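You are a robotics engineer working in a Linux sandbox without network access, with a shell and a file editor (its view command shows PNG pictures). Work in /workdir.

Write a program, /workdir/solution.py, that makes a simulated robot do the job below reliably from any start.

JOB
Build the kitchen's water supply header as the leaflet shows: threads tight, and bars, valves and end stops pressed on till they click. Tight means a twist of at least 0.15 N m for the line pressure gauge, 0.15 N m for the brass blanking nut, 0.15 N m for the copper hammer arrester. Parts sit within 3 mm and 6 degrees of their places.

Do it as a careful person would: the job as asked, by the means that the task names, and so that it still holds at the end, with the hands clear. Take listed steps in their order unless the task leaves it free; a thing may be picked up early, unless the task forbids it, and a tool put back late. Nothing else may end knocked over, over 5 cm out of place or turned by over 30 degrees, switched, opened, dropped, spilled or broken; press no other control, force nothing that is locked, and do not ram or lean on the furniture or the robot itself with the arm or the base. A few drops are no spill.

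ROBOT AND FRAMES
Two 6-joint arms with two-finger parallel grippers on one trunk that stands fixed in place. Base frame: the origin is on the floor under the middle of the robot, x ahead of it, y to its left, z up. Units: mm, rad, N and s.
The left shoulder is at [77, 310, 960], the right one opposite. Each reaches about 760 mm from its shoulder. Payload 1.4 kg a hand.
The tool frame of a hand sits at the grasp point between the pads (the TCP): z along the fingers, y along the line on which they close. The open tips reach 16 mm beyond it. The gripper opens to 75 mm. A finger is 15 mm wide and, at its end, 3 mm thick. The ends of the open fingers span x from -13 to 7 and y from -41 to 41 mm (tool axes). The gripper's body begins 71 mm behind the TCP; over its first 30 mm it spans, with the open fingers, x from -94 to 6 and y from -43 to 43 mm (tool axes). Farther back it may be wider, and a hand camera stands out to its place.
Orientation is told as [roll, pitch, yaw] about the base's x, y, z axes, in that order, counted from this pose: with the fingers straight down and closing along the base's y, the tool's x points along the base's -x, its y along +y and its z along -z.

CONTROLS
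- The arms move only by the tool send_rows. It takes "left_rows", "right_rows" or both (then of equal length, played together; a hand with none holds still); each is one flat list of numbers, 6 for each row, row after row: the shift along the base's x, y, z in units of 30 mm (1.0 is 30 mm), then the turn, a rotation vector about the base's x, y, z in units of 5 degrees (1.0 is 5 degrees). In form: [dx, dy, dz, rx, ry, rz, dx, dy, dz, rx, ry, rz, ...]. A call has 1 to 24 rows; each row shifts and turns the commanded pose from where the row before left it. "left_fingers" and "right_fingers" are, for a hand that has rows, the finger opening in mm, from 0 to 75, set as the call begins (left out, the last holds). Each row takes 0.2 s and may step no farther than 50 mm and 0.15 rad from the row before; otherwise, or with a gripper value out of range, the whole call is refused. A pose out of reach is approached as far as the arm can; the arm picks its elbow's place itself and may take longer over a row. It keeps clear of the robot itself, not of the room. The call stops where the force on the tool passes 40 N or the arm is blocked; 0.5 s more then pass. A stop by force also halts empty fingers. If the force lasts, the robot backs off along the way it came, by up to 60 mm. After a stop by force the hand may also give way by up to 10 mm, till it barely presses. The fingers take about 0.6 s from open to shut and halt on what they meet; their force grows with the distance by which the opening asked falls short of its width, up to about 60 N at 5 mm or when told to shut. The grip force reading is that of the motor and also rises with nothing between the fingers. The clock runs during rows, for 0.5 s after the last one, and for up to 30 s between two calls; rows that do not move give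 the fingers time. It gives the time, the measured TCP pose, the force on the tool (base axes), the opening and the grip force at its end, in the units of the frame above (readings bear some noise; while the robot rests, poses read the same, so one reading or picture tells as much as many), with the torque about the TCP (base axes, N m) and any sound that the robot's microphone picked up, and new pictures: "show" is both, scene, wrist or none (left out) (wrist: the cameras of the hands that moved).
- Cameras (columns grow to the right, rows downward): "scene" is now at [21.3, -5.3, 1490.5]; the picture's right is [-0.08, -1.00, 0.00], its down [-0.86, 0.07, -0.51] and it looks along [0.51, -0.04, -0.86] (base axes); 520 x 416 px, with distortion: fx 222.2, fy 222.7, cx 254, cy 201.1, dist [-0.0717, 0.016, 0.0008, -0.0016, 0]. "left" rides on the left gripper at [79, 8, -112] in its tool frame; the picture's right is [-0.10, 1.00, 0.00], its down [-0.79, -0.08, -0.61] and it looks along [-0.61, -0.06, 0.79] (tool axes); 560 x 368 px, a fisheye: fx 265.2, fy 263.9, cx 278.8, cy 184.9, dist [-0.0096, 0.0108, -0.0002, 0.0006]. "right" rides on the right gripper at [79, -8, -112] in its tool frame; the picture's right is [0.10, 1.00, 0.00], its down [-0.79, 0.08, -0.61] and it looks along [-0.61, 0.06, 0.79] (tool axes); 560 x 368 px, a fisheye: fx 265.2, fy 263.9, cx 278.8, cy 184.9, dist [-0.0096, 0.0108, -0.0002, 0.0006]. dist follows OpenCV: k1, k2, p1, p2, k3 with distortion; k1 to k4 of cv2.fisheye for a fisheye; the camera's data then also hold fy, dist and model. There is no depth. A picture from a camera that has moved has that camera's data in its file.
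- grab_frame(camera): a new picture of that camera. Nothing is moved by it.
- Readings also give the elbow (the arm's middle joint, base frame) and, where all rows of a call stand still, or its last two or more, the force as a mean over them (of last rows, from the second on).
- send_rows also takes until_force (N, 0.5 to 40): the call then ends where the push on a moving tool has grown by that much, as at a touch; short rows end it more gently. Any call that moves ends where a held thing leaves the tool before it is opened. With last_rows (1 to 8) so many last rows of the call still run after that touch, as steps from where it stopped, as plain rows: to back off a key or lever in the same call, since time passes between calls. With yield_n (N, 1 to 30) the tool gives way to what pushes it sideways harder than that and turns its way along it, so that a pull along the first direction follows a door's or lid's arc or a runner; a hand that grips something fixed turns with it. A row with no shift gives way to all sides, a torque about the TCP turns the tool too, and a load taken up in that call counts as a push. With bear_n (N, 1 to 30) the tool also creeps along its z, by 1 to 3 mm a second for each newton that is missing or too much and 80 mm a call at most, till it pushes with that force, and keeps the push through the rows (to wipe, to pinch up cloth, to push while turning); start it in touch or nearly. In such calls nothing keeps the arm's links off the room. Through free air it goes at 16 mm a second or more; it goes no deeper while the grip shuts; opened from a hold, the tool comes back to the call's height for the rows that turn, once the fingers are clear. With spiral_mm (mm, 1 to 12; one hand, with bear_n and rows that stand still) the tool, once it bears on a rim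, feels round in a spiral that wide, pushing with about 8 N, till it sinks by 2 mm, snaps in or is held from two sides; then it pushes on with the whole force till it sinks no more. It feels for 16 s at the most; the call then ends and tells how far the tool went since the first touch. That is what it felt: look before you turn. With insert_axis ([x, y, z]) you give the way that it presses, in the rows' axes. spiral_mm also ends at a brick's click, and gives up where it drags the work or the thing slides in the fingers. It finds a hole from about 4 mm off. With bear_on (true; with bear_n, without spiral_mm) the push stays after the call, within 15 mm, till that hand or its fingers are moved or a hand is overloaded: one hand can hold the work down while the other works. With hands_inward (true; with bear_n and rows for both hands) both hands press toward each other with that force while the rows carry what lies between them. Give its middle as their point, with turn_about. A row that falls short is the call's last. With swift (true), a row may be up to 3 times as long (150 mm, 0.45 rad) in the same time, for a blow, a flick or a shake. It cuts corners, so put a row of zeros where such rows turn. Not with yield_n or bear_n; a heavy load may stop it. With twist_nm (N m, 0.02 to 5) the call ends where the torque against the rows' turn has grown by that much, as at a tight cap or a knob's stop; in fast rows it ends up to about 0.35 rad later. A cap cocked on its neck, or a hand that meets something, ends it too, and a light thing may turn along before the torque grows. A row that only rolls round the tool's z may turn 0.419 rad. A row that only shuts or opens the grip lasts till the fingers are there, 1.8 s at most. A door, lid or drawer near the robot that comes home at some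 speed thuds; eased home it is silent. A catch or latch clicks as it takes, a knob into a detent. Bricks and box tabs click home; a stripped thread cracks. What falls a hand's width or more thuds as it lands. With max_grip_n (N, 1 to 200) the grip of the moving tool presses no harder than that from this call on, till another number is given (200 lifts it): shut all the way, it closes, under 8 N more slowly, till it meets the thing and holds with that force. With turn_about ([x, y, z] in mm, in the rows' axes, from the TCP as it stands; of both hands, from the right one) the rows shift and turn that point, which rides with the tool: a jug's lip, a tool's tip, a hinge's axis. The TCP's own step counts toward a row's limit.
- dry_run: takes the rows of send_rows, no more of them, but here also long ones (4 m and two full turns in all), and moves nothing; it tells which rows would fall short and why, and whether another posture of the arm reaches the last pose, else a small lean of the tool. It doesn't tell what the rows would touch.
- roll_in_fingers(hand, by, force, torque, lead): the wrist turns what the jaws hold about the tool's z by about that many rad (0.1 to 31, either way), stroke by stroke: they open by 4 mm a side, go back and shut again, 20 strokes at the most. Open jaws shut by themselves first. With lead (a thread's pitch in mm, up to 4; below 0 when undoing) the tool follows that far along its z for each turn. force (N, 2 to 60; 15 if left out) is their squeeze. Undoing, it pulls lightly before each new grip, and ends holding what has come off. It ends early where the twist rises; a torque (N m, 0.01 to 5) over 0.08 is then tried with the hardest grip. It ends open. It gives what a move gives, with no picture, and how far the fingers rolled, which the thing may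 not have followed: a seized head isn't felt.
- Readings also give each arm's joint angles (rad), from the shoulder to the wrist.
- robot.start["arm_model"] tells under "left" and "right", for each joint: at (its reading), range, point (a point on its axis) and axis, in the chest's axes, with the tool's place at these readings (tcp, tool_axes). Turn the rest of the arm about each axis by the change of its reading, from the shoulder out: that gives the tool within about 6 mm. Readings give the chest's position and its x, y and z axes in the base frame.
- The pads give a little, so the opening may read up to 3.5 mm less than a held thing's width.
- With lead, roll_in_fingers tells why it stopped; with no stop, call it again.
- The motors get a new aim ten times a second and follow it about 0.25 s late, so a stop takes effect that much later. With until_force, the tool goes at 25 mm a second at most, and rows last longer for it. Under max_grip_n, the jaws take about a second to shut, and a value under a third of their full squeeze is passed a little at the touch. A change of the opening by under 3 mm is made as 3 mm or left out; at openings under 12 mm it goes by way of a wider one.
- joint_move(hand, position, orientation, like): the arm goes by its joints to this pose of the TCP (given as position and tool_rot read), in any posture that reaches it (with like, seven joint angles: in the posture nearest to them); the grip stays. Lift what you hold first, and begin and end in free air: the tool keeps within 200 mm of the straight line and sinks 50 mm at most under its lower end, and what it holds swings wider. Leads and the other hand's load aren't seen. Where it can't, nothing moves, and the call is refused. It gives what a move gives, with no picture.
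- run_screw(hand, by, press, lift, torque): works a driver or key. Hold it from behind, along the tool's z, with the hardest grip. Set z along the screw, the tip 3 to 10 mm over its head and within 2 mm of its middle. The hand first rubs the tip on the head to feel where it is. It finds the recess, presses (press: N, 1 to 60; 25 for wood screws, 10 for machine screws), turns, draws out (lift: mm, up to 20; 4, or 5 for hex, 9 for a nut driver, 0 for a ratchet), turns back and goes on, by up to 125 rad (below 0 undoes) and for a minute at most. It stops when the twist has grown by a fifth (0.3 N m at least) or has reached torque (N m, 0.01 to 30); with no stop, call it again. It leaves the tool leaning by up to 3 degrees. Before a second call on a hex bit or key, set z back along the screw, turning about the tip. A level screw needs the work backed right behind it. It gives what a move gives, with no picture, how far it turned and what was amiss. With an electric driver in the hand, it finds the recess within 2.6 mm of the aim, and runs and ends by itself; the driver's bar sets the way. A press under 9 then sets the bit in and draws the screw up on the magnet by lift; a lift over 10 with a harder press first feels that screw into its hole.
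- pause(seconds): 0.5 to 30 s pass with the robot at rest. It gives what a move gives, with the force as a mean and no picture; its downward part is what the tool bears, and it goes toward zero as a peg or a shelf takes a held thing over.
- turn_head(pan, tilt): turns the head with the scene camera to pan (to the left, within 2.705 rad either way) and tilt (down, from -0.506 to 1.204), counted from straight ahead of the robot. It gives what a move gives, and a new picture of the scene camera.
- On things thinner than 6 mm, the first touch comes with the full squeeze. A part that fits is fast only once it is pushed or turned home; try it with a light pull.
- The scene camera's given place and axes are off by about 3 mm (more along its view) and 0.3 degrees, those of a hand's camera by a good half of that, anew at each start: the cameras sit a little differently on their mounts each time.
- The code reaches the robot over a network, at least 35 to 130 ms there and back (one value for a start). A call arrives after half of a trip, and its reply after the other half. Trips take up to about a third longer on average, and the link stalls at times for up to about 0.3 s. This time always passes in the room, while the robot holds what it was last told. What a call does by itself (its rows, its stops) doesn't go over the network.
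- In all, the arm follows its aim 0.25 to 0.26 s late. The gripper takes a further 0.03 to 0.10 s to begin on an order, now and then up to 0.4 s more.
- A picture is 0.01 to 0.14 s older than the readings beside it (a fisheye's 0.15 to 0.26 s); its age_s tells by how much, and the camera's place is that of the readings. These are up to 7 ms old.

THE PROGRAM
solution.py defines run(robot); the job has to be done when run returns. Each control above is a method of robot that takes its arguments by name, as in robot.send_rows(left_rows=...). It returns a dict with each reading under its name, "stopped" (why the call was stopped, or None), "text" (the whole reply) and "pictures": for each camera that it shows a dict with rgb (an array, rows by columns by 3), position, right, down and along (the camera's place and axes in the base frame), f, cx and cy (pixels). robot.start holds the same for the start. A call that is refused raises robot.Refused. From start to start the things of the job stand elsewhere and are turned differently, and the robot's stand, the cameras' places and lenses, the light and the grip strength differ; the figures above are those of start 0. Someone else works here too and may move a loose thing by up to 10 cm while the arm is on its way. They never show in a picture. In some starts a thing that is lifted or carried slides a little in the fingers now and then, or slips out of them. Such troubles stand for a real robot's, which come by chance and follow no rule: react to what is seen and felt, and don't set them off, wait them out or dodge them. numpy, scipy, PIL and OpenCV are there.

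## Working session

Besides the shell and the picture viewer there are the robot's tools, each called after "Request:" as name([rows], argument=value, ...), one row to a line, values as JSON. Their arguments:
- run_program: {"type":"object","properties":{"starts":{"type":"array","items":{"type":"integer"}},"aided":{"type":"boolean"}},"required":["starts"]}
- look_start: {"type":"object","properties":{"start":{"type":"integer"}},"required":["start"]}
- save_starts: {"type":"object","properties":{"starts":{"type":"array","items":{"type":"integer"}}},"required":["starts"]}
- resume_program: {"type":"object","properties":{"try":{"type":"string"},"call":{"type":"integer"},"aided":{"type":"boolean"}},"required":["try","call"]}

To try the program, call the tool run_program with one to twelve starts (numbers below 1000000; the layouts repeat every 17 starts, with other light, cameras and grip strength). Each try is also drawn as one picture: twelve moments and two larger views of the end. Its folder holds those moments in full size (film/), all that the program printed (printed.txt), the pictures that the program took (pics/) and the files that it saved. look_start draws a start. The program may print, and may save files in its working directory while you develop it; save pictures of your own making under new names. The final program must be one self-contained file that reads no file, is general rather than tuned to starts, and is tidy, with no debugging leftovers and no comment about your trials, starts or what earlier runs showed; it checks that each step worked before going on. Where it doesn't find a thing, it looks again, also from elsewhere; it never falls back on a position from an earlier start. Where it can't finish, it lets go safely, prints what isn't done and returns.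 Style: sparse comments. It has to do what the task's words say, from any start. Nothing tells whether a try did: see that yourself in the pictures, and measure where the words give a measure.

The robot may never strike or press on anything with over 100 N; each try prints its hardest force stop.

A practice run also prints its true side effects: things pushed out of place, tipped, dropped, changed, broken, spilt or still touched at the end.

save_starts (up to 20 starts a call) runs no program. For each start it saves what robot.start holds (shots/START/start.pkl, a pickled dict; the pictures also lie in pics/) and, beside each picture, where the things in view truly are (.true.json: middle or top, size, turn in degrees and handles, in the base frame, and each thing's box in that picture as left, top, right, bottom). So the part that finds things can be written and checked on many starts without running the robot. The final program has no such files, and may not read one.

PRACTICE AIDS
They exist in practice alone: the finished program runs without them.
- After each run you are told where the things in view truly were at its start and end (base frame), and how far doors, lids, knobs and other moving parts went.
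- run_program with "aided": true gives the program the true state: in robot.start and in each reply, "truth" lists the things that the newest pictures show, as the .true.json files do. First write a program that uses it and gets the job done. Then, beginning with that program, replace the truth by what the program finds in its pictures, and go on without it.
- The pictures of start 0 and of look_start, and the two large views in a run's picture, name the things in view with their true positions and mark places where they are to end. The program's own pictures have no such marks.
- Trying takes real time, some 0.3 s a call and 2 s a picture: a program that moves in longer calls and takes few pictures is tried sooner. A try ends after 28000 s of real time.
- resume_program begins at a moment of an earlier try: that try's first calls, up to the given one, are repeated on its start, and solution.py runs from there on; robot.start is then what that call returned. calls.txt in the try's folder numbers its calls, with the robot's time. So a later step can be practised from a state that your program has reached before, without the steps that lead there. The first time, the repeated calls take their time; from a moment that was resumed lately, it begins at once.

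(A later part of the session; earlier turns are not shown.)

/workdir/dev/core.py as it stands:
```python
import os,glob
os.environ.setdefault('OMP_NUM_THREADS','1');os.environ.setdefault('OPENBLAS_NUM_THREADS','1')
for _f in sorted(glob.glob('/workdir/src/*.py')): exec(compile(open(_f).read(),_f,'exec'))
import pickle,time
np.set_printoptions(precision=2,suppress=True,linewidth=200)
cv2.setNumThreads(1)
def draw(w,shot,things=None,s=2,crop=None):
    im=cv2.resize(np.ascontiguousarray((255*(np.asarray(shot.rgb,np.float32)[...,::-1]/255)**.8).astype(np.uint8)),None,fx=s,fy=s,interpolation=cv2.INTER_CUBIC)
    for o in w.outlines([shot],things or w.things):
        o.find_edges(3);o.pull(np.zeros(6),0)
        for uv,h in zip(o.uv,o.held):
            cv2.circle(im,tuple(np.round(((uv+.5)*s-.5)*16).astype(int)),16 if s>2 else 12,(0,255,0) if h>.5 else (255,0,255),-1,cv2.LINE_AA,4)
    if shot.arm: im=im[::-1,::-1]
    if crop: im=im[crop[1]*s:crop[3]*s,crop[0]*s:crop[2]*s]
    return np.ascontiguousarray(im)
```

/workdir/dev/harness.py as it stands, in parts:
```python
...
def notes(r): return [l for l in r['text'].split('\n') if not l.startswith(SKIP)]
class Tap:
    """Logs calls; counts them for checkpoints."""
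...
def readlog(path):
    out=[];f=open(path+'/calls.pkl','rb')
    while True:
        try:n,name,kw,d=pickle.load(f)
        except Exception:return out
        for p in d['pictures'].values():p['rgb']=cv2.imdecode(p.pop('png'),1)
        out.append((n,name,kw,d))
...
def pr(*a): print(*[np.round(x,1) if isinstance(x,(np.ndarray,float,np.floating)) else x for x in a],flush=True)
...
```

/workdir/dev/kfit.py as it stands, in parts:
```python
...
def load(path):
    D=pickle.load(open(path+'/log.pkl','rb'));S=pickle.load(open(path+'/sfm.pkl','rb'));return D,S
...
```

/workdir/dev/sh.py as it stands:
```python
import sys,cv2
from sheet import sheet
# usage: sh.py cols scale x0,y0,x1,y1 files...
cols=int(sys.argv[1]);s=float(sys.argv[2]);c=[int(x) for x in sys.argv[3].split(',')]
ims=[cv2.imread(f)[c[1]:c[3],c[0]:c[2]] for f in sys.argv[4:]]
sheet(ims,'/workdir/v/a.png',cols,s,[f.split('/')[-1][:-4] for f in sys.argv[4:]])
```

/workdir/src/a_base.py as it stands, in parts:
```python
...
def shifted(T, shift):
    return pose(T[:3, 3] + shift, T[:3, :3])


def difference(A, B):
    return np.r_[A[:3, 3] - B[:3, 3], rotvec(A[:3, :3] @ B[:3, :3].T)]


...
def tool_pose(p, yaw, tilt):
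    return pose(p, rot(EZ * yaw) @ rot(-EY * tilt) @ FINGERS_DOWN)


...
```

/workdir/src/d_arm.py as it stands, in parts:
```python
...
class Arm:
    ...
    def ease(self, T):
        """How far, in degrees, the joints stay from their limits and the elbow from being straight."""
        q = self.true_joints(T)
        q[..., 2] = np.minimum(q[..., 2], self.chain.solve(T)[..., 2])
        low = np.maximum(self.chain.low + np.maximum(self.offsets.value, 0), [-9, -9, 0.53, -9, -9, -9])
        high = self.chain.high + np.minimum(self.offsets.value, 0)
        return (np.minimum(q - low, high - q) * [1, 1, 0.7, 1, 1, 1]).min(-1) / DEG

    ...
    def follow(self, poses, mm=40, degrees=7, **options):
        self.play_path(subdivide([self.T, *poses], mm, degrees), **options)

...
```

```bash
cd /workdir; grep -nE "LEG|!!|lever|check |checkpoint|bearings|heard|examine|look red valve" runs/028_start99/log.txt | sed -n '20,200p' | cut -c1-210
```

```text
168:  #326 look red valve q [73] [ 576.5 -248.8  749.1] [  0.3   0.3 -88.4] err [-5.5 -3.9 -0.9] tilt 0
169:  #332 t=545.9 bearings right 39 65 641
170:  #332 t=545.9 lever red valve 0.0 13.8 13.8
171:  #332 look red valve q [72] [398.8 -34.8 754.6] [   0.1    1.  -149.5] inhand [-2.6  0.7 41.7] (140, 25) err [-4.2 -0.3 -0.4] tilt 1
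172:  #338 t=553.1 lever red valve 0.0 14.0 14.0
173:  #338 look red valve q [71] [393.9 -34.6 739.9] [  -0.1   -0.4 -150.5] err [-4.3 -0.5 -0.1] tilt 0
174:LEG red valve left True 0.5 h [ 0.  0. 40.] from (10, 45) to (-21, 44) [635.1  75.8 793.5] [ 0. -0.  1.]
175:  #341 t=561.9 lever red valve 0.0 16.1 16.1
176:  #341 look red valve q [76] [394.3 -34.7 739.3] [  -0.2   -0.5 -150.2] err [-3.8 -0.6 -0.7] tilt 0
177:  #346 t=571.0 lever red valve 0.0 11.8 11.8
178:  #346 look red valve q [58, 56, 57] [635.4  77.8 822.7] [  -1.1   -0.5 -179.2] inhand [-0.1  0.8 39.8] (159, 45) err [-3.1 -4.1 -0.3] tilt 0
180:  #350 t=575.3 lever red valve 0.0 12.4 12.4
181:  #350 look red valve q [57, 56, 58] [634.6  73.5 811.5] [  0.9  -0.2 179.3] inhand [ 0.2  0.8 39.8] (158, 45) err [-3.  -3.6 -0.5] tilt 1
183:  #353 t=577.9 lever red valve 0.0 11.8 11.8
184:  #353 look red valve q [57, 58, 58] [635.2  77.2 821.9] [  1.1  -0.6 179.9] inhand [ 0.1  0.8 39.8] (158, 45) err [-3.3 -3.  -1.1] tilt 1
186:  #358 t=582.9 lever red valve 0.0 12.6 12.6
187:  #358 look red valve q [64] [635.2  75.7 804.4] [ -0.3   0.3 179.7] inhand [-0.   0.7 39.8] (158, 44) err [-2.8 -4.2 -0.6] tilt 0
192:  #362  ['heard: snap']
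194:  #366 t=594.0 lever red valve 0.0 15.3 15.3
195:  #366 look red valve q [72] [635.3  75.5 793.4] [  0.2   0.  178.6] err [-2.6 -4.5 -0.6] tilt 0
196:  #366 t=594.0 check red valve [-0.2  0.2 -0. ] [ 0.2  0.5 -0.8]
197:== checkpoint 04 at call 366 t=594.0 cpu 64
198:LEG red valve right False 4.3 h [ 0.  0. 56.] from (-53, -32) to (120, 45) [394.8   6.2 739.5] [0. 0. 1.]
199:  #369 t=607.0 bearings right 19 67 524
200:  #369 t=607.0 lever red valve 4.0 15.9 15.9
201:  #369 look red valve q [69] [ 349.8 -235.   750.8] [ -7.3  89.8 -94.3] err [-2.1  1.5  2. ] tilt 103
202:  #375 t=621.8 lever red valve 0.0 19.5 19.5
203:  #375 look red valve q [63] [397.2   2.2 752.7] [ 0.5  0.8 60.4] inhand [-0.3  1.3 56. ] (60, 45) err [-5.3 -1.6 -0.3] tilt 179
204:  #381 t=628.2 lever red valve 0.0 18.8 18.8
205:  #381 look red valve q [73] [396.1   3.6 739.3] [ 0.  -0.1 59.5] err [-5.8 -2.4 -0.7] tilt 180
206:LEG red valve left True 0.5 h [ 0.  0. 40.] from (-121, 40) to (-1, 39) [635.7 135.7 793.6] [ 0. -0.  1.]
207:  #384 t=638.6 lever red valve 0.0 20.8 20.8
208:  #384 look red valve q [73] [395.7   3.9 739.4] [-0.1  0.1 58.2] err [-5.8 -2.1 -0.6] tilt 180
209:  #390 t=650.7 lever red valve 0.0 24.2 24.2
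210:  #390 look red valve q [65] [633.5 137.8 818.4] [  0.8  -0.8 179.7] inhand [-1.6  0.7 38.5] (180, 40) err [-3.1 -3.5 -0.6] tilt 179
212:  #397 t=657.0 lever red valve 0.0 24.2 24.2
213:  #397 look red valve q [64] [634.5 136.1 800.4] [  1.8  -0.6 179.5] inhand [-1.6  0.6 38.5] (179, 40) err [-2.8 -4.1 -0.6] tilt 179
219:  #405 t=667.8 lever red valve 0.0 20.5 20.5
220:  #405 look red valve q [73] [635.8 135.9 793.7] [ -0.7  -0.4 179.3] err [-2.3 -4.2 -0.3] tilt 180
221:  #405 t=667.8 check red valve [-0.1 -0.3  0.1] [-0.1  1.1  0. ]
222:!! #405 t=667.8 Trouble("the red valve hasn't clicked")
224:LEG red valve left False 12.4 h [ 0.5  2.8 -0.8] from (-81, 75) to (30, -15, 10) [419.9 220.5 752.5] [-0.9 -0.5  0. ]
225:  #407 t=677.8 lever red valve 4.0 21.4 21.4
226:  #407 look red valve q [70] [635.6 135.2 851.7] [ 10.4 179.4   0.1] err [-2.3 -4.7 -0.3] tilt 180
227:!! #407 t=677.8 Trouble('the red valve has to be taken another way')
229:LEG red valve left False 14.0 h [ 0.  0. 15.] from (-17, 38) to (-70, 38) [394.8 -34.  797.5] [ 0. -0. -1.]
230:  #409 t=687.6 lever red valve 0.0 13.7 13.7
231:  #409 look red valve q [75] [636.1 135.4 851.3] [  1.5 179.8   0.3] err [-1.7 -4.5 -0.7] tilt 180
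232:  #414 t=697.2 lever red valve 0.0 15.3 15.3
233:  #414 look red valve q [65] [393.7 -33.5 813.8] [ -89.4 -155.8   -0. ] inhand [ 1.1 -0.4 16.5] (10, -142) err [-2.6 -2.3 -1.2] tilt 179
234:  #420 t=704.4 lever red valve 4.0 17.9 17.9
235:  #420 look red valve q [66] [394.8 -34.5 797.2] [ 89.8 156.   -0.2] err [-2.4 -2.5 -0.8] tilt 180
236:LEG red valve left False 13.7 h [-0.  -4.   1.5] from (-150, -52) to (-60, 38) [380.3  31.2 752.5] [ 0.5 -0.9  0. ]
237:  #422 t=715.4 lever red valve 0.0 9.6 9.6
238:  #422 look red valve q [70] [394.4 -34.6 797.3] [ 91.1 155.1  -0. ] err [-2.6 -2.5 -0.7] tilt 180
239:  #428 t=726.3 lever red valve -20.0 1.2 1.1
240:  #428 look red valve q [59] [380.1  32.8 766.5] [ -29.2  108.6 -112. ] inhand [ 0.6 -3.7  2.2] (90, 126) err [-0.2  1.6  0.3] tilt 90
241:  #434 t=733.4 lever red valve 20.0 14.9 1.0
242:  #434 look red valve q [60] [376.   26.4 752. ] [ -13.3  108.6 -100.8] err [-0.6  1.1  1. ] tilt 90
243:LEG red valve right False 7.7 h [-0.8 -2.3 59.2] from (-61, -23, -5) to (-30, 68) [434.8   6.1 739.4] [0. 0. 1.]
244:  #437 t=746.9 lever red valve 8.0 13.2 11.7
245:  #437 look red valve q [69] [375.6  26.5 751.9] [ -12.3  108.4 -100.3] err [-1.   1.2  0.8] tilt 90
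247:!! #441 t=754.0 Stopped('stopped in row 8 (right hand): the held thing left the tool; the commanded pose is now the measured one')
249:!! #442 t=754.8 Lost("the red valve isn't in the fingers")
251:  #450 t=772.2 examine red valve [375.8 -10.6 767.9] [ 0.3 -0.7  0.7] 1 19 -24 0
252:  #456 t=788.4 examine red valve [425.2 -56.3 751.8] [-0.9  0.5 -0. ] 5 68 84 0
253:LEG red valve right False 5.2 h [-1.   1.8 49.5] from (148, -30, 7) to (40, 60) [394.8 166.2 739.4] [0. 0. 1.]
254:  #460 t=807.0 bearings right 49 67 316
255:  #460 t=807.0 lever red valve 0.0 19.3 19.3
256:  #460 look red valve q [67] [425.3 -56.3 751.9] [  73.5  -84.7 -107.8] err [-1.4  0.7  1.1] tilt 90
258:!! #464 t=814.1 Stopped('stopped in row 8 (right hand): the held thing left the tool; the commanded pose is now the measured one')
260:!! #465 t=814.9 Lost("the red valve isn't in the fingers")
262:  #473 t=833.7 examine red valve [420.7 -31.6 782.7] [-0.7  0.7  0.1] 1 3 -41 0
263:  #479 t=849.0 examine red valve [461.4   3.4 751.8] [-0.6  0.8  0. ] 5 62 70 0
264:LEG red valve left False 5.1 h [-1.9 -3.4 47.1] from (-52, 44, 6) to (80, -45) [394.8 166.2 739.4] [0. 0. 1.]
265:  #481 t=860.3 lever red valve 0.0 7.3 7.3
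266:  #481 look red valve q [64] [462.    2.7 752.2] [-93.1 -11.5  47.1] err [-7.3 -6.2  1. ] tilt 90
267:  #488 t=874.6 lever red valve 0.0 9.0 9.0
268:  #488 look red valve q [61] [393.4 167.8 751.1] [   0.6    1.4 -163.2] inhand [-2.3 -3.5 47.2] (-117, -45) err [-2.6  0.3  1.1] tilt 180
269:  #494 t=881.4 lever red valve 0.0 8.1 8.1
270:  #494 look red valve q [72] [395.5 164.1 739.4] [  -0.1    0.2 -161.4] err [-3.3  0.1 -0.6] tilt 180
271:LEG red valve left True 0.5 h [ 0.  0. 40.] from (-1, 40) to (-21, 39) [635.7 135.9 793.5] [ 0. -0.  1.]
272:  #496 t=886.4 lever red valve -4.0 19.2 19.2
273:  #496 look red valve q [71] [395.4 163.8 739.2] [  -0.2   -0.4 -163.1] err [-3.5 -0.1 -0.8] tilt 180
274:  #501 t=895.6 lever red valve 0.0 12.3 12.3
275:  #501 look red valve q [71] [636.3 137.2 821.9] [  -1.7    1.6 -179.9] inhand [ 0.9  0.1 40.3] (159, 41) err [-2.  -3.3 -1.2] tilt 179
277:  #505 t=899.7 lever red valve 0.0 14.0 14.0
278:  #505 look red valve q [73] [635.2 136.3 800.4] [  0.5   0.2 179.3] inhand [ 0.8  0.2 40.3] (159, 40) err [-2.6 -3.6 -0.6] tilt 179
284:  #513 t=910.6 lever red valve 0.0 12.5 12.5
285:  #513 look red valve q [75] [636.  135.7 793.1] [ -0.4  -0.5 179.7] err [-2.  -4.5 -0.9] tilt 180
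286:  #513 t=910.6 check red valve [-0.4  0.2 -0.4] [-0.2  0.9  0.3]
287:!! #513 t=910.6 Trouble("the red valve hasn't clicked")
289:LEG red valve left False 12.4 h [ 0.5  2.8 -0.8] from (-80, 75) to (30, -15, 10) [419.9 220.7 752.4] [-0.9 -0.5  0. ]
290:  #515 t=919.9 lever red valve 0.0 18.7 18.7
291:  #515 look red valve q [68] [635.8 135.5 851.4] [  -7.4 -179.6   -0.2] err [-2.4 -4.4 -0.6] tilt 180
292:!! #515 t=919.9 Trouble('the red valve has to be taken another way')
```

```bash
cd /workdir; grep -nE "LEG|!!|check |checkpoint|bearings|heard|examine|look red valve" runs/028_start85/log.txt | sed -n '14,200p' | cut -c1-190 | head -90
```

```text
39:  #103 look red valve q [66] [587.7  27.8 793.3] [  -0.4   -0.4 -179.6] err [-0.1 -2.1 -0.7] tilt 0
40:  #103 t=193.6 check red valve [0.1 0.5 0. ] [0.3 0.6 0.6]
41:== checkpoint 04 at call 103 t=193.6 cpu 42
44:  #106 look red valve q [74] [587.9  28.2 793.3] [   0.2   -0.5 -179.5] err [-0.2 -1.6 -0.7] tilt 0
50:  #116 look red valve q [69] [587.8  27.9 793.6] [   1.    -0.4 -157.7] err [-0.2  1.  -0.4] tilt 1
53:  #118 look red valve q [72] [587.9  28.  793.7] [   1.    -0.4 -157.7] err [-0.1  1.1 -0.3] tilt 1
59:  #129 look red valve q [75] [588.4  28.1 793.1] [ -0.6   0.  178.5] err [ 0.2 -1.9 -0.9] tilt 0
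61:LEG blue bar right True 0.2 h [30.  0. 41.] from (79, 20) to (-10, 20) [487.8  -1.8 765.6] [-0.  0.  1.]
72:  #149  ['heard: snap']
75:  #153 t=266.0 check blue bar [-0.2 -1.   0.9 -0.2 -0.1 -0.2] [-0.2  0.3  0.2]
76:== checkpoint 01 at call 153 t=266.0 cpu 47
77:LEG red valve right False 5.7 h [-0.  -2.  59.5] from (-50, -18, 6) to (-20, 60) [387.7  38.2 739.2] [0. 0. 1.]
79:  #155 look red valve q [52, 62] [ 305.2 -263.   750. ] [ -8.7  89.5 -93.1] err [4.  1.9 1.1] tilt 102
81:  #161 look red valve q [69] [387.3  38.5 752.7] [   0.4    0.8 -113.3] inhand [ 0.4 -3.4 58.6] (93, 60) err [ 2.4 -1.4 -1.3] tilt 180
83:  #167 look red valve q [75] [387.   37.1 739.1] [   0.    -0.1 -110.4] err [ 2.  -1.6 -0.9] tilt 180
84:LEG red valve left True 0.4 h [ 0.  0. 40.] from (40, 35) to (-30, 34) [588.1  88.2 793.4] [ 0. -0.  1.]
86:  #170 look red valve q [77] [386.1  37.1 739.2] [  -0.1   -0.3 -108.6] err [ 1.1 -1.6 -0.8] tilt 180
88:  #175 look red valve q [21, 73] [601.4  79.9 814.5] [  19.4  -11.7 -178.4] inhand [-3.1  1.7 55.7] (150, 21) err [ 0.8 -1.4  0.6] tilt 166
89:!! #175 t=315.6 Trouble('the red valve sits badly in the fingers')
92:  #185 look red valve q [74] [388.2 -41.7 738.9] [-0.   0.  79.3] err [-0.8 -1.6 -1.1] tilt 180
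93:LEG red valve left True 0.4 h [ 0.  0. 40.] from (-111, 35) to (-10, 34) [588.1  88.1 793.4] [ 0. -0.  1.]
95:  #187 look red valve q [72] [388.1 -42.  738.9] [-0.   0.2 79.8] err [-0.8 -1.8 -1.1] tilt 180
97:  #194 look red valve q [71] [588.3  87.  819.8] [  2.5  -0.2 179.7] inhand [ 0.8  0.  40.3] (170, 35) err [ 0.3 -2.1 -1.2] tilt 179
100:  #197 look red valve q [68] [587.6  88.4 800.9] [  0.5  -0.  179.8] inhand [ 0.9  0.  40.4] (170, 35) err [-0.1 -1.6 -1.1] tilt 180
107:  #205 look red valve q [68] [588.2  88.5 793.4] [   0.8    0.3 -179.7] err [ 0.1 -1.6 -0.6] tilt 180
108:  #205 t=358.8 check red valve [-0.2 -0.4 -0. ] [-0.1  1.1  0.6]
109:!! #205 t=358.8 Trouble("the red valve hasn't clicked")
111:LEG red valve left False 11.2 h [0. 0. 2.] from (-90, 75) to (-120, -15) [333.3  12.9 752.2] [0.5 0.9 0. ]
113:  #207 look red valve q [71] [587.9  87.9 851.1] [  1.1 179.9   0.4] err [-0.  -2.  -0.9] tilt 180
115:  #213 look red valve q [71] [330.6  13.7 768.3] [ 27.  110.4 107.2] inhand [ 0.1 -1.6  3.1] (93, -106) err [ 2.8 -4.4 -0.1] tilt 92
117:  #219 look red valve q [56, 59] [328.6  16.1 752.7] [  5.5 105.4  95.5] err [ 2.7 -3.8  2.2] tilt 90
118:LEG red valve left False 5.4 h [-2.   3.5 46.5] from (-120, 37, -6) to (-150, -52) [347.8  -2.  739.2] [0. 0. 1.]
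120:  #221 look red valve q [74] [328.9  16.4 752.7] [  7.5 106.8  96.1] err [ 2.9 -3.5  1.7] tilt 90
122:  #227 look red valve q [65] [347.7  -2.  752.6] [-0.   1.7 94. ] inhand [-1.4  3.6 45.7] (116, -53) err [-0.8 -2.5  1.6] tilt 1
125:  #233 look red valve q [3, 12] [349.3  -3.7 739.2] [-0.  0. 90.]
126:!! #233 t=413.3 Lost("the red valve didn't stay where it was put")
128:  #239 t=427.0 examine red valve [358.6  -1.6 740.2] [ 0. -0.  1.] 1 9 -38 0
129:  #245 t=441.6 examine red valve [381.9   4.9 751.4] [0.7 0.7 0. ] 5 65 87 0
130:LEG red valve left False 5.1 h [ 0.  0. 56.] from (-135, -38) to (-90, 52) [ 387.7 -121.9  739.1] [0. 0. 1.]
132:  #247 look red valve q [64] [422.9  46.1 751.9] [ -23.2 -101.8   87.6] err [ 3.4 -5.5 -2.5] tilt 90
134:  #252 look red valve q [61] [ 387.2 -122.6  751.5] [  1.   -0.1 160.9] inhand [ 0.3 -1.7 57.5] (109, 52) err [-1.2 -4.7 -1.5] tilt 179
136:  #258 look red valve q [66] [ 388.1 -120.5  738.7] [ -0.   0. 160.] err [-0.7 -4.5 -1.3] tilt 180
137:LEG red valve left True 0.4 h [ 0.  0. 40.] from (-40, 35) to (-20, 34) [588.   88.2 793.4] [ 0. -0.  1.]
139:  #260 look red valve q [76] [ 388.3 -120.1  738.8] [ -0.1   0.2 157.8] err [-0.4 -4.1 -1.2] tilt 180
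141:  #265 look red valve q [71] [588.6  88.8 821.9] [  1.8  -0.7 179.7] inhand [ 2.  -0.6 38.4] (160, 35) err [ 0.4 -1.4 -1.1] tilt 179
144:  #268 look red valve q [73] [587.9  88.5 799.3] [   0.    -0.5 -179.9] inhand [ 1.9 -0.5 38.5] (160, 34) err [-0.  -1.3 -0.7] tilt 179
151:  #276 look red valve q [73] [588.2  88.  793.3] [ -0.2   0.2 178.8] err [ 0.2 -2.  -0.7] tilt 180
152:  #276 t=495.9 check red valve [-0.2  0.3 -0.1] [ 0.1  0.8 -0.9]
153:!! #276 t=495.9 Trouble("the red valve hasn't clicked")
155:LEG red valve left False 11.3 h [0. 0. 2.] from (-91, 75) to (-120, -15) [333.3  13.  752.1] [0.5 0.9 0. ]
157:  #278 look red valve q [71] [588.3  87.7 851.4] [  -3.6 -180.    -0.1] err [ 0.3 -2.3 -0.6] tilt 180
159:  #283 look red valve q [73] [331.7  14.7 767.7] [ 28.8 110.4 108.4] inhand [ 0.2 -1.6  3.6] (92, -105) err [ 2.9 -4.4 -0.6] tilt 90
161:  #289 look red valve q [61] [328.9  15.1 752. ] [ 12.8 107.7 100.4] err [ 2.6 -3.7  1.2] tilt 90
162:LEG red valve left False 6.4 h [-1.4  3.8 56. ] from (-120, 30, -4) to (-150, -60) [347.8  -1.8 739.1] [0. 0. 1.]
164:  #291 look red valve q [71] [328.9  14.9 751.8] [ 13.4 108.2 100.9] err [ 2.4 -3.9  0.8] tilt 90
167:  #296 look red valve q [63] [346.7  -2.  763.4] [ -0.5   4.1 101.1] inhand [-0.4  1.8 54.8] (110, -61) err [-0.3 -2.7  1.3] tilt 2
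171:  #302 look red valve q [74] [350.5   0.4 739.4] [ 0.2  0.2 97.8] err [-0.4 -1.5 -0.6] tilt 0
172:LEG red valve left True 0.4 h [ 0.  0. 40.] from (-102, 35) to (-20, 34) [588.   88.3 793.4] [ 0. -0.  1.]
174:  #304 look red valve q [77] [350.9   0.2 739.2] [-0.   0.2 98.1] err [-0.  -1.7 -0.8] tilt 0
176:  #312 look red valve q [73] [588.3  88.5 824.4] [  0.4  -2.8 177.6] inhand [ 0.5 -0.3 42.6] (162, 35) err [-0.6 -1.4 -0.6] tilt 2
179:  #317 look red valve q [72] [588.3  88.1 804.3] [   0.5   -1.2 -179.8] inhand [ 0.6 -0.2 42.7] (162, 34) err [ 0.2 -1.5 -0.7] tilt 1
184:  #321  ['heard: snap']
187:  #325 look red valve q [73] [587.9  88.1 793.4] [ -0.1   0.6 179.6] err [-0.1 -1.7 -0.6] tilt 0
188:  #325 t=579.4 check red valve [0.  0.2 0. ] [ 0.4  0.7 -0.2]
189:== checkpoint 05 at call 325 t=579.4 cpu 106
190:LEG blue valve right True 0.4 h [ 0.  0. 40.] from (79, 35) to (-10, 35) [487.6  28.3 793.5] [ 0. -0.  1.]
203:  #345  ['heard: snap']
207:  #349 t=618.3 check blue valve [ 0.2 -0.1  0.5] [-0.2  0.9 -0.3]
208:== checkpoint 06 at call 349 t=618.3 cpu 109
209:LEG arrester left True 0.7 h [ 0.  0. 45.] from (73, 60) to (0, 59) [587.1 -91.7 793.3] [ 0. -0.  1.]
292:== checkpoint 09 at call 487 t=845.3 cpu 116
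293:LEG red pipe left True 0.4 h [ 0.  0. 52.] from (-62, 45) to (-30, 45) [587.8  28.3 830.4] [0. 0. 1.]
306:  #515 t=886.5 check red pipe [ 0.  -0.  -0.2] [-1.  -0.8 30. ]
307:== checkpoint 10 at call 515 t=886.5 cpu 119
308:LEG stop left True 1.2 h [ 0.  0. 20.] from (-53, 45) to (-30, 45) [587.4  28.5 886.7] [0. 0. 1.]
318:  #531  ['heard: snap']
322:  #535 t=915.2 check stop [ 0.2  0.1 -0.2] [ 0.1  0.2 30. ]
323:== checkpoint 15 at call 535 t=915.2 cpu 121
```

```bash
cd /workdir; ls runs | tr '\n' ' '; echo; ls shots | tr '\n' ' '; echo; python3 - <<'E'
import json,glob
for s in range(17):
    f=sorted(glob.glob(f'shots/{s}/pics/*scene*.true.json'))
    if not f: print(s,'none');continue
    d=json.load(open(f[0]))
    T=d['things'] if isinstance(d,dict) else d
    for x in T:
        if 'valve' in x['name'] and x.get('tilt',0)>5: print(s,{k:v for k,v in x.items() if k not in('box',)})
E
```

```text
002_start0 003_start0 004_start0 004_start14 005_start0 006_start3 007_start3 008_start3 009_start3 009_start8 010_start3 011_start3 012_start3 013_start3 014_start3 015_start3 016_start3 017_start3 018_start3 019_start3 020_start3 021_start23 021_start26 021_start27 021_start29 021_start31 022_start40 022_start43 022_start46 022_start48 023_start48 024_start50 024_start52 024_start57 024_start63 025_start67 025_start69 025_start74 025_start80 026_start74 027_start85 027_start86 027_start88 027_start90 027_start91 027_start94 027_start97 027_start99 028_start85 028_start94 028_start97 028_start99 
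0 1 10 11 12 13 14 15 16 2 3 4 5 6 7 8 9 
0 {'name': 'red push-fit valve', 'centre': [319.0, -287.0, 755.0], 'size': [26.0, 38.0, 58.0], 'yaw': -164.0, 'tilt': 102, 'foot_top_z': [729.0, 781.0]}
2 {'name': 'red push-fit valve', 'centre': [356.0, -267.0, 763.0], 'size': [26.0, 38.0, 58.0], 'yaw': 171.0, 'tilt': 90, 'foot_top_z': [749.0, 778.0]}
4 {'name': 'red push-fit valve', 'centre': [354.0, -351.0, 763.0], 'size': [26.0, 38.0, 58.0], 'yaw': -177.0, 'tilt': 90, 'foot_top_z': [750.0, 776.0]}
5 {'name': 'red push-fit valve', 'centre': [341.0, -249.0, 763.0], 'size': [26.0, 38.0, 58.0], 'yaw': 163.0, 'tilt': 90, 'foot_top_z': [750.0, 776.0]}
6 {'name': 'red push-fit valve', 'centre': [357.0, -318.0, 754.0], 'size': [26.0, 38.0, 58.0], 'yaw': 144.0, 'tilt': 71, 'foot_top_z': [727.0, 780.0]}
12 {'name': 'red push-fit valve', 'centre': [367.0, -293.0, 754.0], 'size': [26.0, 38.0, 58.0], 'yaw': 177.0, 'tilt': 90, 'foot_top_z': [737.0, 772.0]}
12 {'name': 'blue push-fit valve', 'centre': [647.0, -278.0, 763.0], 'size': [26.0, 38.0, 58.0], 'yaw': -1.0, 'tilt': 90, 'foot_top_z': [750.0, 777.0]}
14 {'name': 'red push-fit valve', 'centre': [369.0, -259.0, 755.0], 'size': [26.0, 38.0, 58.0], 'yaw': -165.0, 'tilt': 103, 'foot_top_z': [729.0, 781.0]}
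```

```bash
cd /workdir; for r in 027_start85 027_start90 027_start91 027_start97 027_start99 028_start97 025_start74 025_start80; do echo "== $r"; grep -E "examine (red|blue) valve" runs/$r/log.txt | head -3 | cut -c1-150; grep -E "look (red|blue) valve" runs/$r/log.txt | grep -vE "tilt [0-9]$" | head -3 | cut -c1-170;  grep -E "look blue valve" runs/$r/log.txt | grep -vE "tilt [0-9]$" | head -3 | cut -c1-170; done
```

```text
== 027_start85
  #54 t=113.5 examine red valve [ 340.7 -307.3  762.1] [-0.6  0.8 -0.2] 6 70 84 0
  #421 look red valve q [69] [ 340.7 -307.7  762.5] [  74.3 -112.9 -108.5] err [4.  1.4 1.4] tilt 102
== 027_start90
  #59 t=142.3 examine red valve [ 314.1 -262.1  761.8] [0.8 0.6 0. ] 6 66 81 0
  #431 look red valve q [73] [ 360.7 -228.9  761.8] [ 81.5 -43.1 -43.1] err [-4.1  2.6 -0.9] tilt 90
== 027_start91
  #60 t=142.1 examine red valve [ 329.3 -330.9  745.4] [0.9 0.2 0.3] 5 69 95 0
== 027_start97
  #54 t=116.4 examine red valve [ 360.2 -323.3  751.6] [ 0.  1. -0.] 4 62 73 0
  #58 t=128.5 examine blue valve [ 653.3 -308.6  761.9] [0. 1. 0.] 7 63 65 0
  #419 look red valve q [56, 57] [ 360.3 -323.3  751.4] [-89.7 -10.1 -14.5] err [ 1.3 -1.4 -2.6] tilt 90
  #425 look red valve q [74] [421.   15.  765.7] [-54.6 -90.2  92.2] inhand [-0.1 -2.5 29.4] (136, 138, 89) err [ 3.9 -4.7 -0.3] tilt 90
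  #431 look red valve q [64] [420.9  18.4 752.9] [-56.3 -90.6  92.2] err [ 3.7 -4.1  1.4] tilt 90
  #554 look blue valve q [63] [ 653.9 -250.2  762.1] [   2.5 -126.1  125.2] err [ 0.7 -1.2 -1.1] tilt 90
  #561 look blue valve q [64] [369.9 104.1 767.1] [-80.4  47.9 -45.2] inhand [ 1.2 -1.9 28.6] (-126, -16, -89) err [-2.   1.9 -0. ] tilt 90
  #567 look blue valve q [52, 56] [377.8 100.  753.1] [-82.6  45.7 -47.9] err [-2.1  1.8  1.7] tilt 90
== 027_start99
  #54 t=112.6 examine red valve [ 385.3 -278.8  763.7] [-0.6  0.8 -0.2] 5 74 108 0
== 028_start97
  #54 t=106.8 examine red valve [ 360.9 -323.5  752.7] [ 0.  1. -0.] 5 65 82 0
  #58 t=117.4 examine blue valve [ 653.9 -308.4  761.9] [0. 1. 0.] 7 64 66 0
  #147 look red valve q [63] [ 360.2 -323.4  751.8] [-90.2 -10.6 -15.4] err [ 1.4 -1.5 -2.4] tilt 90
  #152 look red valve q [69] [ 429.1 -120.1  767.4] [-70.1 -68.4  70.6] inhand [-0.6 -1.7 29.4] (-67, -76, 90) err [ 1.1 -2.1  0.6] tilt 91
  #158 look red valve q [62] [ 428.7 -114.8  752.7] [-78.1 -63.6  77.4] err [ 0.7 -0.6  1.5] tilt 90
  #296 look blue valve q [64] [ 653.1 -308.4  762.1] [  -5.5 -127.1 -126.4] err [ 1.4 -1.4 -1. ] tilt 90
  #303 look blue valve q [66] [425.2  -0.9 766.4] [ 70.  -68.5 -69.5] inhand [ 0.8  3.9 29.4] (34, -107, 90) err [ 1.2 -1.1 -0.6] tilt 90
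  #309 look blue valve q [53, 58] [428.5  -7.2 752.1] [ 83.7 -58.9 -83.4] err [ 1.5 -1.1  1. ] tilt 90
== 025_start74
  #60 t=133.6 examine red valve [ 329.7 -328.6  745.2] [0.9 0.2 0.3] 6 73 103 0
== 025_start80
  #54 t=102.3 examine red valve [ 356.9 -319.4  751.4] [0.1 1.  0. ] 4 66 89 0
  #58 t=114.0 examine blue valve [ 649.8 -305.7  761.8] [0. 1. 0.] 6 68 76 0
  #307 look red valve q 69 doubt 1.0 [ 569.9 -280.9  748.9] [ -0.2   0.  -87.2]
  #315 look red valve q 63 doubt 1 [633.5  31.7 816. ] [  1.5   1.1 178.7] inhand [-0.5 -0.9 52.6] (161, 70)
  #322 look red valve q 64 doubt 1 [635.9  31.9 803.6] [  -4.5   -0.4 -179.5] inhand [ 0.1 -1.  52.6] (161, 71)
```

```bash
cd /workdir; ls runs/028_start85 | grep ov_02 | tr '\n' ' '; sed -n 118,129p runs/028_start85/log.txt | cut -c1-200; python3 dev/sh.py 2 0.7 0,0,1120,736 runs/028_start85/ov_0221_left.jpg runs/028_start85/ov_0227_left.jpg runs/028_start85/ov_0233_left.jpg runs/028_start85/ov_0296_left.jpg
```

```text
ov_0205_left.jpg ov_0207_left.jpg ov_0213_left.jpg ov_0219_left.jpg ov_0221_left.jpg ov_0227_left.jpg ov_0233_left.jpg ov_0247_left.jpg ov_0252_left.jpg ov_0258_left.jpg ov_0260_left.jpg ov_0265_left.jpg ov_0268_left.jpg ov_0276_left.jpg ov_0278_left.jpg ov_0283_left.jpg ov_0289_left.jpg ov_0291_left.jpg ov_0296_left.jpg LEG red valve left False 5.4 h [-2.   3.5 46.5] from (-120, 37, -6) to (-150, -52) [347.8  -2.  739.2] [0. 0. 1.]
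  #221 t=396.1 lever red valve 0.0 15.0 15.0
  #221 look red valve q [74] [328.9  16.4 752.7] [  7.5 106.8  96.1] err [ 2.9 -3.5  1.7] tilt 90
  #227 t=406.7 lever red valve 0.0 8.4 8.4
  #227 look red valve q [65] [347.7  -2.  752.6] [-0.   1.7 94. ] inhand [-1.4  3.6 45.7] (116, -53) err [-0.8 -2.5  1.6] tilt 1
  #228  ["left hand out of reach, approached as far as the arm can: row 3 (row 3: the arm would meet the robot's body; short by 4.0 mm and 0.017 rad)"]
  #229  ["left hand out of reach, approached as far as the arm can: row 1 (row 1: the arm would meet the robot's body; short by 10.0 mm and 0.017 rad)"]
  #233 look red valve q [3, 12] [349.3  -3.7 739.2] [-0.  0. 90.]
!! #233 t=413.3 Lost("the red valve didn't stay where it was put")
the red valve didn't stay where it was put
  #239 t=427.0 examine red valve [358.6  -1.6 740.2] [ 0. -0.  1.] 1 9 -38 0
  #245 t=441.6 examine red valve [381.9   4.9 751.4] [0.7 0.7 0. ] 5 65 87 0
```

```bash
cd /workdir; grep -E "out of reach|leant|robot's" runs/02[5-8]*/log.txt | cut -c1-230 | head -30; grep -A6 -B3 "body" runs/028_start85/log.txt | tail -12 | cut -c1-200
```

```text
runs/027_start90/log.txt:  #437  ["right hand out of reach, approached as far as the arm can: row 9 (row 9: the arm would meet the robot's body; short by 4.0 mm and 0.0 rad)"]
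runs/027_start90/log.txt:  #439  ["right hand out of reach, approached as far as the arm can: row 4 (row 4: the arm would meet the robot's body; short by 4.0 mm and 0.0 rad)"]
runs/027_start90/log.txt:  #440  ["right hand out of reach, approached as far as the arm can: row 1 (row 1: the arm would meet the robot's body; short by 14.0 mm and 0.017 rad)"]
runs/027_start94/log.txt:  #957  ['the left forearm leant on something, up to 8 N']
runs/027_start94/log.txt:  #958  ['the left forearm leant on something, up to 12 N']
runs/027_start94/log.txt:  #959  ['the left forearm leant on something, up to 12 N']
runs/027_start94/log.txt:  #960  ['the left forearm leant on something, up to 14 N']
runs/027_start94/log.txt:  #961  ['the left forearm leant on something, up to 16 N']
runs/027_start94/log.txt:  #962  ['the left forearm leant on something, up to 16 N']
runs/027_start94/log.txt:  #963  ['the left forearm leant on something, up to 17 N']
runs/027_start94/log.txt:  #964  ['the left forearm leant on something, up to 16 N']
runs/027_start94/log.txt:  #973  ['the left forearm leant on something, up to 13 N']
runs/027_start94/log.txt:  #974 stopped in row 1 (left hand): the arm was blocked (forearm on something outside); the commanded pose is now the measured one ['the left forearm leant on something, up to 15 N']
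runs/027_start94/log.txt:  #978 stopped in row 5 (left hand): the arm was blocked (forearm on something outside); the commanded pose is now the measured one ['the left forearm leant on something, up to 15 N']
runs/027_start94/log.txt:  #982  ['the left forearm leant on something, up to 10 N']
runs/027_start94/log.txt:  #983  ['the left forearm leant on something, up to 15 N']
runs/027_start94/log.txt:  #984  ['the left forearm leant on something, up to 16 N']
runs/027_start94/log.txt:  #985  ['the left forearm leant on something, up to 21 N']
runs/027_start94/log.txt:  #986 stopped in row 1 (left hand): the arm was blocked (forearm on something outside); the commanded pose is now the measured one ['the left forearm leant on something, up to 23 N']
runs/027_start94/log.txt:  #990  ['the left forearm leant on something, up to 14 N']
runs/027_start94/log.txt:  #991 stopped in row 1 (left hand): the arm was blocked (forearm on something outside); the commanded pose is now the measured one ['the left forearm leant on something, up to 17 N']
runs/027_start94/log.txt:  #995  ['the left forearm leant on something, up to 12 N']
runs/027_start94/log.txt:  #996  ['the left forearm leant on something, up to 14 N']
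runs/027_start94/log.txt:  #997 stopped in row 1 (left hand): the arm was blocked (forearm on something outside); the commanded pose is now the measured one ['the left forearm leant on something, up to 15 N']
runs/027_start94/log.txt:  #999  ['the left forearm leant on something, up to 4 N']
runs/027_start94/log.txt:  #1001 stopped in row 5 (left hand): the arm was blocked (forearm on something outside); the commanded pose is now the measured one ['the left forearm leant on something, up to 15 N']
runs/028_start85/log.txt:  #228  ["left hand out of reach, approached as far as the arm can: row 3 (row 3: the arm would meet the robot's body; short by 4.0 mm and 0.017 rad)"]
runs/028_start85/log.txt:  #229  ["left hand out of reach, approached as far as the arm can: row 1 (row 1: the arm would meet the robot's body; short by 10.0 mm and 0.017 rad)"]
runs/028_start85/log.txt:  #295  ["left hand out of reach, approached as far as the arm can: row 18 (row 18: the arm would meet the robot's body; short by 4.0 mm and 0.035 rad)"]
runs/028_start85/log.txt:  #297  ["left hand out of reach, approached as far as the arm can: row 3 (row 3: the arm would meet the robot's body; short by 3.0 mm and 0.017 rad)"]
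  #291 look red valve q [71] [328.9  14.9 751.8] [ 13.4 108.2 100.9] err [ 2.4 -3.9  0.8] tilt 90
  #295  ["left hand out of reach, approached as far as the arm can: row 18 (row 18: the arm would meet the robot's body; short by 4.0 mm and 0.035 rad)"]
  #296 t=540.2 lever red valve -44.0 2.3 1.5
  #296 look red valve q [63] [346.7  -2.  763.4] [ -0.5   4.1 101.1] inhand [-0.4  1.8 54.8] (110, -61) err [-0.3 -2.7  1.3] tilt 2
  #297  ["left hand out of reach, approached as far as the arm can: row 3 (row 3: the arm would meet the robot's body; short by 3.0 mm and 0.017 rad)"]
  #298  ["left hand out of reach, approached as far as the arm can: row 1 (row 1: the arm would meet the robot's body; short by 10.0 mm and 0.017 rad)"]
  #302 t=546.6 lever red valve -4.0 8.8 8.8
  #302 look red valve q [74] [350.5   0.4 739.4] [ 0.2  0.2 97.8] err [-0.4 -1.5 -0.6] tilt 0
LEG red valve left True 0.4 h [ 0.  0. 40.] from (-102, 35) to (-20, 34) [588.   88.3 793.4] [ 0. -0.  1.]
  #304 t=551.4 lever red valve 0.0 15.8 15.8
  #304 look red valve q [77] [350.9   0.2 739.2] [-0.   0.2 98.1] err [-0.  -1.7 -0.8] tilt 0
  #312 t=563.6 lever red valve 0.0 13.1 13.1
```

View /workdir/runs/028_start85/film.png

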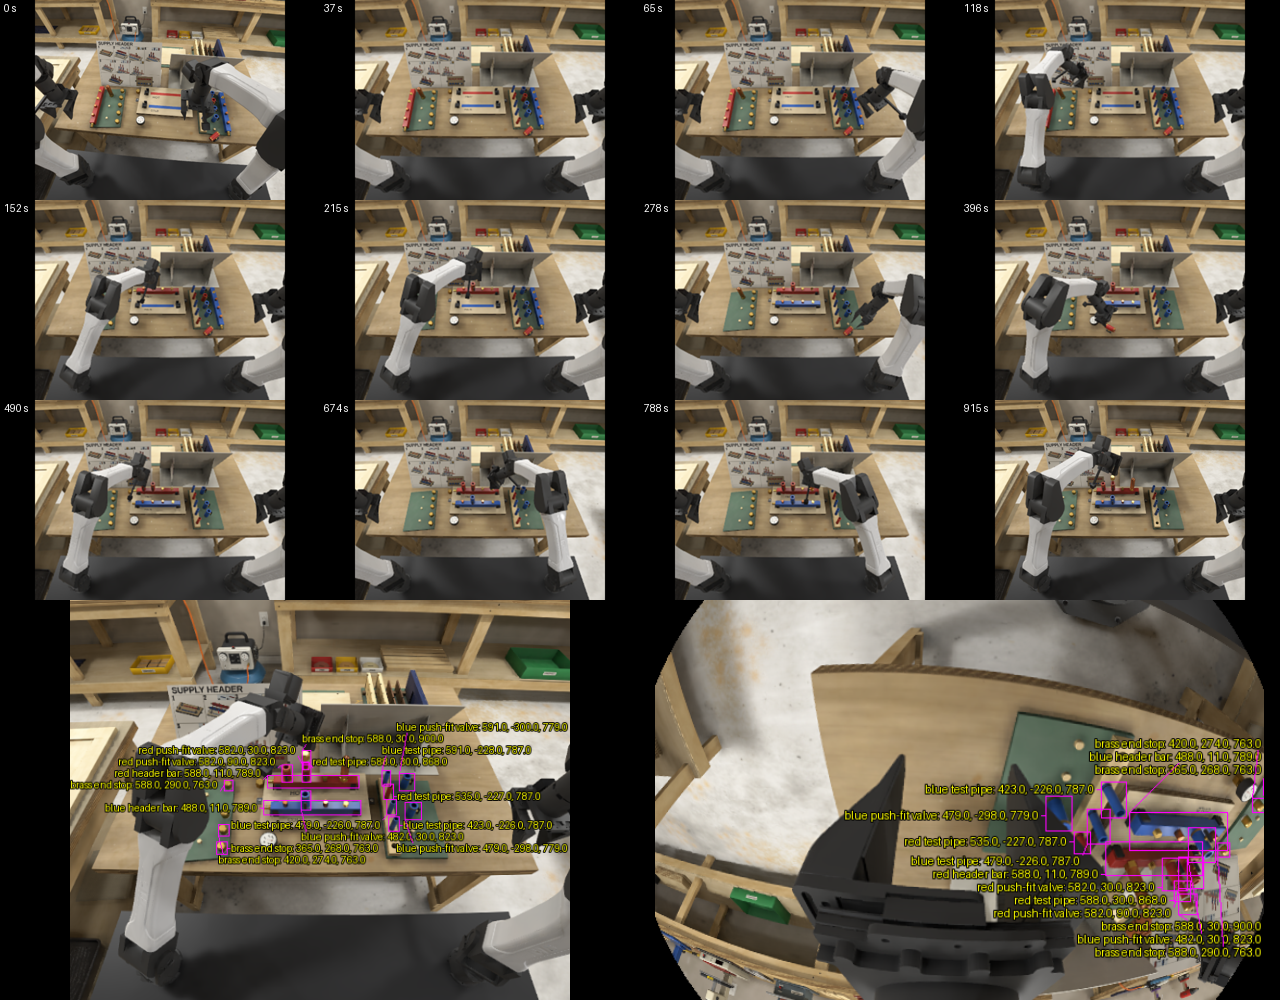

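```bash
cd /workdir/dev; cat > t20.py <<'E'
from harness import *
import sys
L=readlog('/workdir/runs/'+sys.argv[1]);a,b=int(sys.argv[2]),int(sys.argv[3]);side=sys.argv[4]
for n,name,kw,d in L:
    if a<=n<=b:
        rows=np.reshape(kw.get(side+'_rows',[]),(-1,6))*[30,30,30,5,5,5]
        pr(n,name,len(rows),kw.get(side+'_fingers'),d.get('time'),d.get(side+'_position'),np.array(d.get(side+'_tool_rot',[0]))/DEG,'gap',d.get(side+'_finger_gap'),d.get(side+'_finger_force'),d.get(side+'_wrist_force'),notes(d),[(x['centre'],x.get('tilt')) for x in d.get('truth') or [] if 'red push' in x['name']])
        if d.get('stopped'):print(np.round(rows[:10]))
E
python3 t20.py 028_start99 436 443 right | cut -c1-250;  python3 t20.py 028_start99 460 465 right | cut -c1-250; python3 t20.py 028_start99 369 375 right | cut -c1-250; python3 -c "
from core import *
for r in ([27,110.4,107.2],[5.5,105.4,95.5],[28.8,110.4,108.4],[12.8,107.7,100.4],[-29.2,108.6,-112],[-13.3,108.6,-100.8],[73.5,-84.7,-107.8],[-93.1,-11.5,47.1],[-23.2,-101.8,87.6],[2.5,-126.1,125.2],[-56.3,-90.6,92.2],[-78.1,-63.6,77.4],[83.7,-58.9,-83.4],[81.5,-43.1,-43.1]):print(r,np.arcsin(rot(np.array(r)*DEG)[2,0])/DEG)"
```

```text
436 send_rows 18 40.0 746.9 [407.8, -18.7, 807.6] [ -1.9  21.1 -63.9] gap 39.5 0.1 [-1.5, -0.2, 0.3] [] [([389.0, 0.0, 751.0], 90), ([632.0, 80.0, 823.0], 0)]
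437 grab_frame 0 None None None [0.] gap None None None [] [([389.0, 0.0, 751.0], 90), ([632.0, 80.0, 823.0], 0)]
438 send_rows 7 None 749.2 [407.5, -16.1, 764.7] [ -0.9  21.3 -63.4] gap 39.5 0.0 [-0.2, -0.6, 0.4] [] [([389.0, 0.0, 751.0], 90), ([632.0, 80.0, 823.0], 0)]
439 send_rows 1 0.0 750.2 [407.4, -16.1, 764.2] [ -1.1  21.3 -63.8] gap 22.0 55.3 [-0.5, 0.2, 1.1] [] [([388.0, 0.0, 751.0], 91), ([632.0, 80.0, 823.0], 0)]
440 send_rows 2 None 751.2 [409.0, -14.9, 783.9] [ -0.6  21.5 -63.7] gap 22.0 56.0 [7.5, 3.0, -2.8] [] [([389.0, 1.0, 769.0], 91), ([632.0, 80.0, 823.0], 0)]
441 send_rows 22 None 754.0 [407.3, -17.6, 820.9] [  3.8 -16.3 -50.6] gap 0.0 42.6 [-0.2, -0.6, -0.8] [] [([402.0, -43.0, 751.0], 90), ([632.0, 80.0, 823.0], 0)]
[[-3. -1.  9. -4. -3.  2.]
 [-2. -0.  4. -4. -3.  2.]
 [-1. -1.  4. -4. -3.  2.]
 [-1. -1.  5. -4. -3.  2.]
 [-0. -1.  4. -4. -3.  2.]
 [-0. -1.  7. -4. -3.  2.]
 [ 3.  1. -0. -3. -4.  1.]
 [ 2.  1.  1. -3. -3.  1.]
 [ 2.  1.  2. -3. -4.  1.]
 [ 2.  1.  3. -3. -4.  1.]]
442 send_rows 1 0.0 754.8 [407.4, -17.5, 821.0] [  3.8 -16.4 -50.6] gap 0.0 43.4 [0.1, 0.0, -0.6] [] [([402.0, -43.0, 751.0], 90), ([632.0, 80.0, 823.0], 0)]
443 send_rows 1 10.0 755.8 [407.4, -17.6, 821.6] [  3.8 -16.3 -50.6] gap 9.9 0.1 [-0.8, -0.5, -0.5] [] [([402.0, -43.0, 751.0], 90), ([632.0, 80.0, 823.0], 0)]
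460 grab_frame 0 None None None [0.] gap None None None [] [([402.0, -43.0, 751.0], 90), ([632.0, 80.0, 823.0], 0)]
461 send_rows 7 None 809.6 [371.3, -10.0, 770.0] [  0.1  30.4 145.8] gap 39.9 0.1 [0.0, -0.7, 0.8] [] [([402.0, -43.0, 751.0], 90), ([632.0, 80.0, 823.0], 0)]
462 send_rows 1 0.0 810.6 [371.5, -9.7, 769.8] [ -0.1  30.4 145.7] gap 22.4 56.3 [-0.1, -0.3, 0.6] [] [([402.0, -43.0, 751.0], 90), ([632.0, 80.0, 823.0], 0)]
463 send_rows 2 None 811.6 [373.9, -9.1, 788.6] [  0.1  30.4 145.6] gap 22.4 56.0 [-0.4, 2.8, -1.9] [] [([404.0, -41.0, 769.0], 90), ([632.0, 80.0, 823.0], 0)]
464 send_rows 24 None 814.1 [376.9, 19.6, 806.3] [-25.9  17.3 114.9] gap 0.0 43.0 [0.6, 0.4, -0.4] [] [([452.0, 32.0, 751.0], 90), ([632.0, 80.0, 823.0], 0)]
[[ 0.  2.  6.  4. -2. -3.]
 [ 0.  4. -1.  4. -2. -3.]
 [ 0.  4.  1.  4. -1. -3.]
 [ 0.  4.  5.  4. -1. -3.]
 [ 0.  5. -1.  4. -1. -3.]
 [-0.  4.  7.  4. -1. -3.]
 [ 0.  5. -1.  4. -1. -3.]
 [ 0.  5. -1.  4. -1. -3.]
 [-0.  5.  7.  4. -1. -3.]
 [ 0.  6. -0.  4. -1. -3.]]
465 send_rows 1 0.0 814.9 [376.8, 19.6, 806.4] [-25.9  17.3 114.9] gap 0.0 43.1 [0.2, 1.2, -0.3] [] [([452.0, 32.0, 751.0], 90), ([632.0, 80.0, 823.0], 0)]
369 grab_frame 0 None None None [0.] gap None None None [] [([369.0, -259.0, 755.0], 103), ([632.0, 80.0, 823.0], 0)]
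370 send_rows 7 None 609.8 [386.8, -284.3, 764.2] [ -2.6  28.2 -56.7] gap 40.3 0.0 [-0.2, 0.1, 1.2] [] [([369.0, -259.0, 755.0], 103), ([632.0, 80.0, 823.0], 0)]
371 send_rows 1 0.0 610.8 [387.1, -284.7, 763.6] [ -2.5  28.1 -56.7] gap 22.8 55.9 [0.1, 0.3, 1.6] [] [([369.0, -258.0, 755.0], 102), ([632.0, 80.0, 823.0], 0)]
372 send_rows 3 None 612.0 [389.7, -283.9, 792.2] [ -2.3  28.  -56.5] gap 22.8 55.5 [-2.3, -0.1, -1.2] [] [([371.0, -259.0, 783.0], 103), ([632.0, 80.0, 823.0], 0)]
373 send_rows 24 None 617.6 [398.5, -133.2, 849.2] [ 31.4 -14.8  45.7] gap 22.8 56.4 [-1.1, -0.1, 1.2] [] [([388.0, -137.0, 819.0], 137), ([632.0, 80.0, 823.0], 0)]
374 send_rows 18 None 621.8 [399.3, 7.1, 819.0] [ -2.1 -44.7 119.9] gap 22.8 56.0 [-5.1, -1.4, 0.9] [] [([404.0, 10.0, 783.0], 179), ([632.0, 80.0, 823.0], 0)]
375 grab_frame 0 None None None [0.] gap None None None [] [([404.0, 9.0, 782.0], 179), ([632.0, 80.0, 823.0], 0)]
[27, 110.4, 107.2] -3.3063381092185824
[5.5, 105.4, 95.5] -23.9546482434754
[28.8, 110.4, 108.4] -1.571368030573382
[12.8, 107.7, 100.4] -16.245587212640377
[-29.2, 108.6, -112] 0.13847035507062933
[-13.3, 108.6, -100.8] -15.435477120580217
[73.5, -84.7, -107.8] -23.59125037791961
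[-93.1, -11.5, 47.1] -23.261297557215876
[-23.2, -101.8, 87.6] 19.124869635893283
[2.5, -126.1, 125.2] 2.757445036535044
[-56.3, -90.6, 92.2] -3.4154714394974968
[-78.1, -63.6, 77.4] -11.566025320673203
[83.7, -58.9, -83.4] -19.70467287869149
[81.5, -43.1, -43.1] 0.3586552054536051
```

```bash
cd /workdir; cat > solution.py <<'E'
import sys; sys.path.insert(0,'/workdir/dev')
from harness import *
def run(robot):
    job=Job(Tap(robot));rng=np.random.default_rng(1);out=[]
    for a in job.arms:a.follow([shifted(a.T,EZ*max(0,950-a.T[2,3])),a.home])
    for k in range(400):
        a=job.arms[k%2]
        yaw,tilt=rng.uniform(-180,180)*DEG,rng.uniform(-55,75)*DEG
        T=tool_pose([450,a.sign*rng.uniform(-150,450),rng.uniform(755,900)],yaw,tilt)
        P=np.array([shifted(T,-EX*9*i) for i in range(24)])
        e=a.ease(P)
        if (e[:16]<1).any():continue
        P=P[:max(np.cumprod(e>1).sum(),1)]
        steps=[difference(B,A) for A,B in zip([a.aim,*P],P)]
        rows=np.array(steps)/np.r_[[30]*3,[5*DEG]*3]
        try:r=robot.dry_run(**{a.side+'_rows':rows.ravel().tolist()})
        except robot.Refused as x:print(x);continue
        out.append((a.side,P,r['text']))
        if len(out)<6:print(r['text'])
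    pickle.dump(out,open('probe.pkl','wb'));print(len(out))
E
```

```text
(no output)
```

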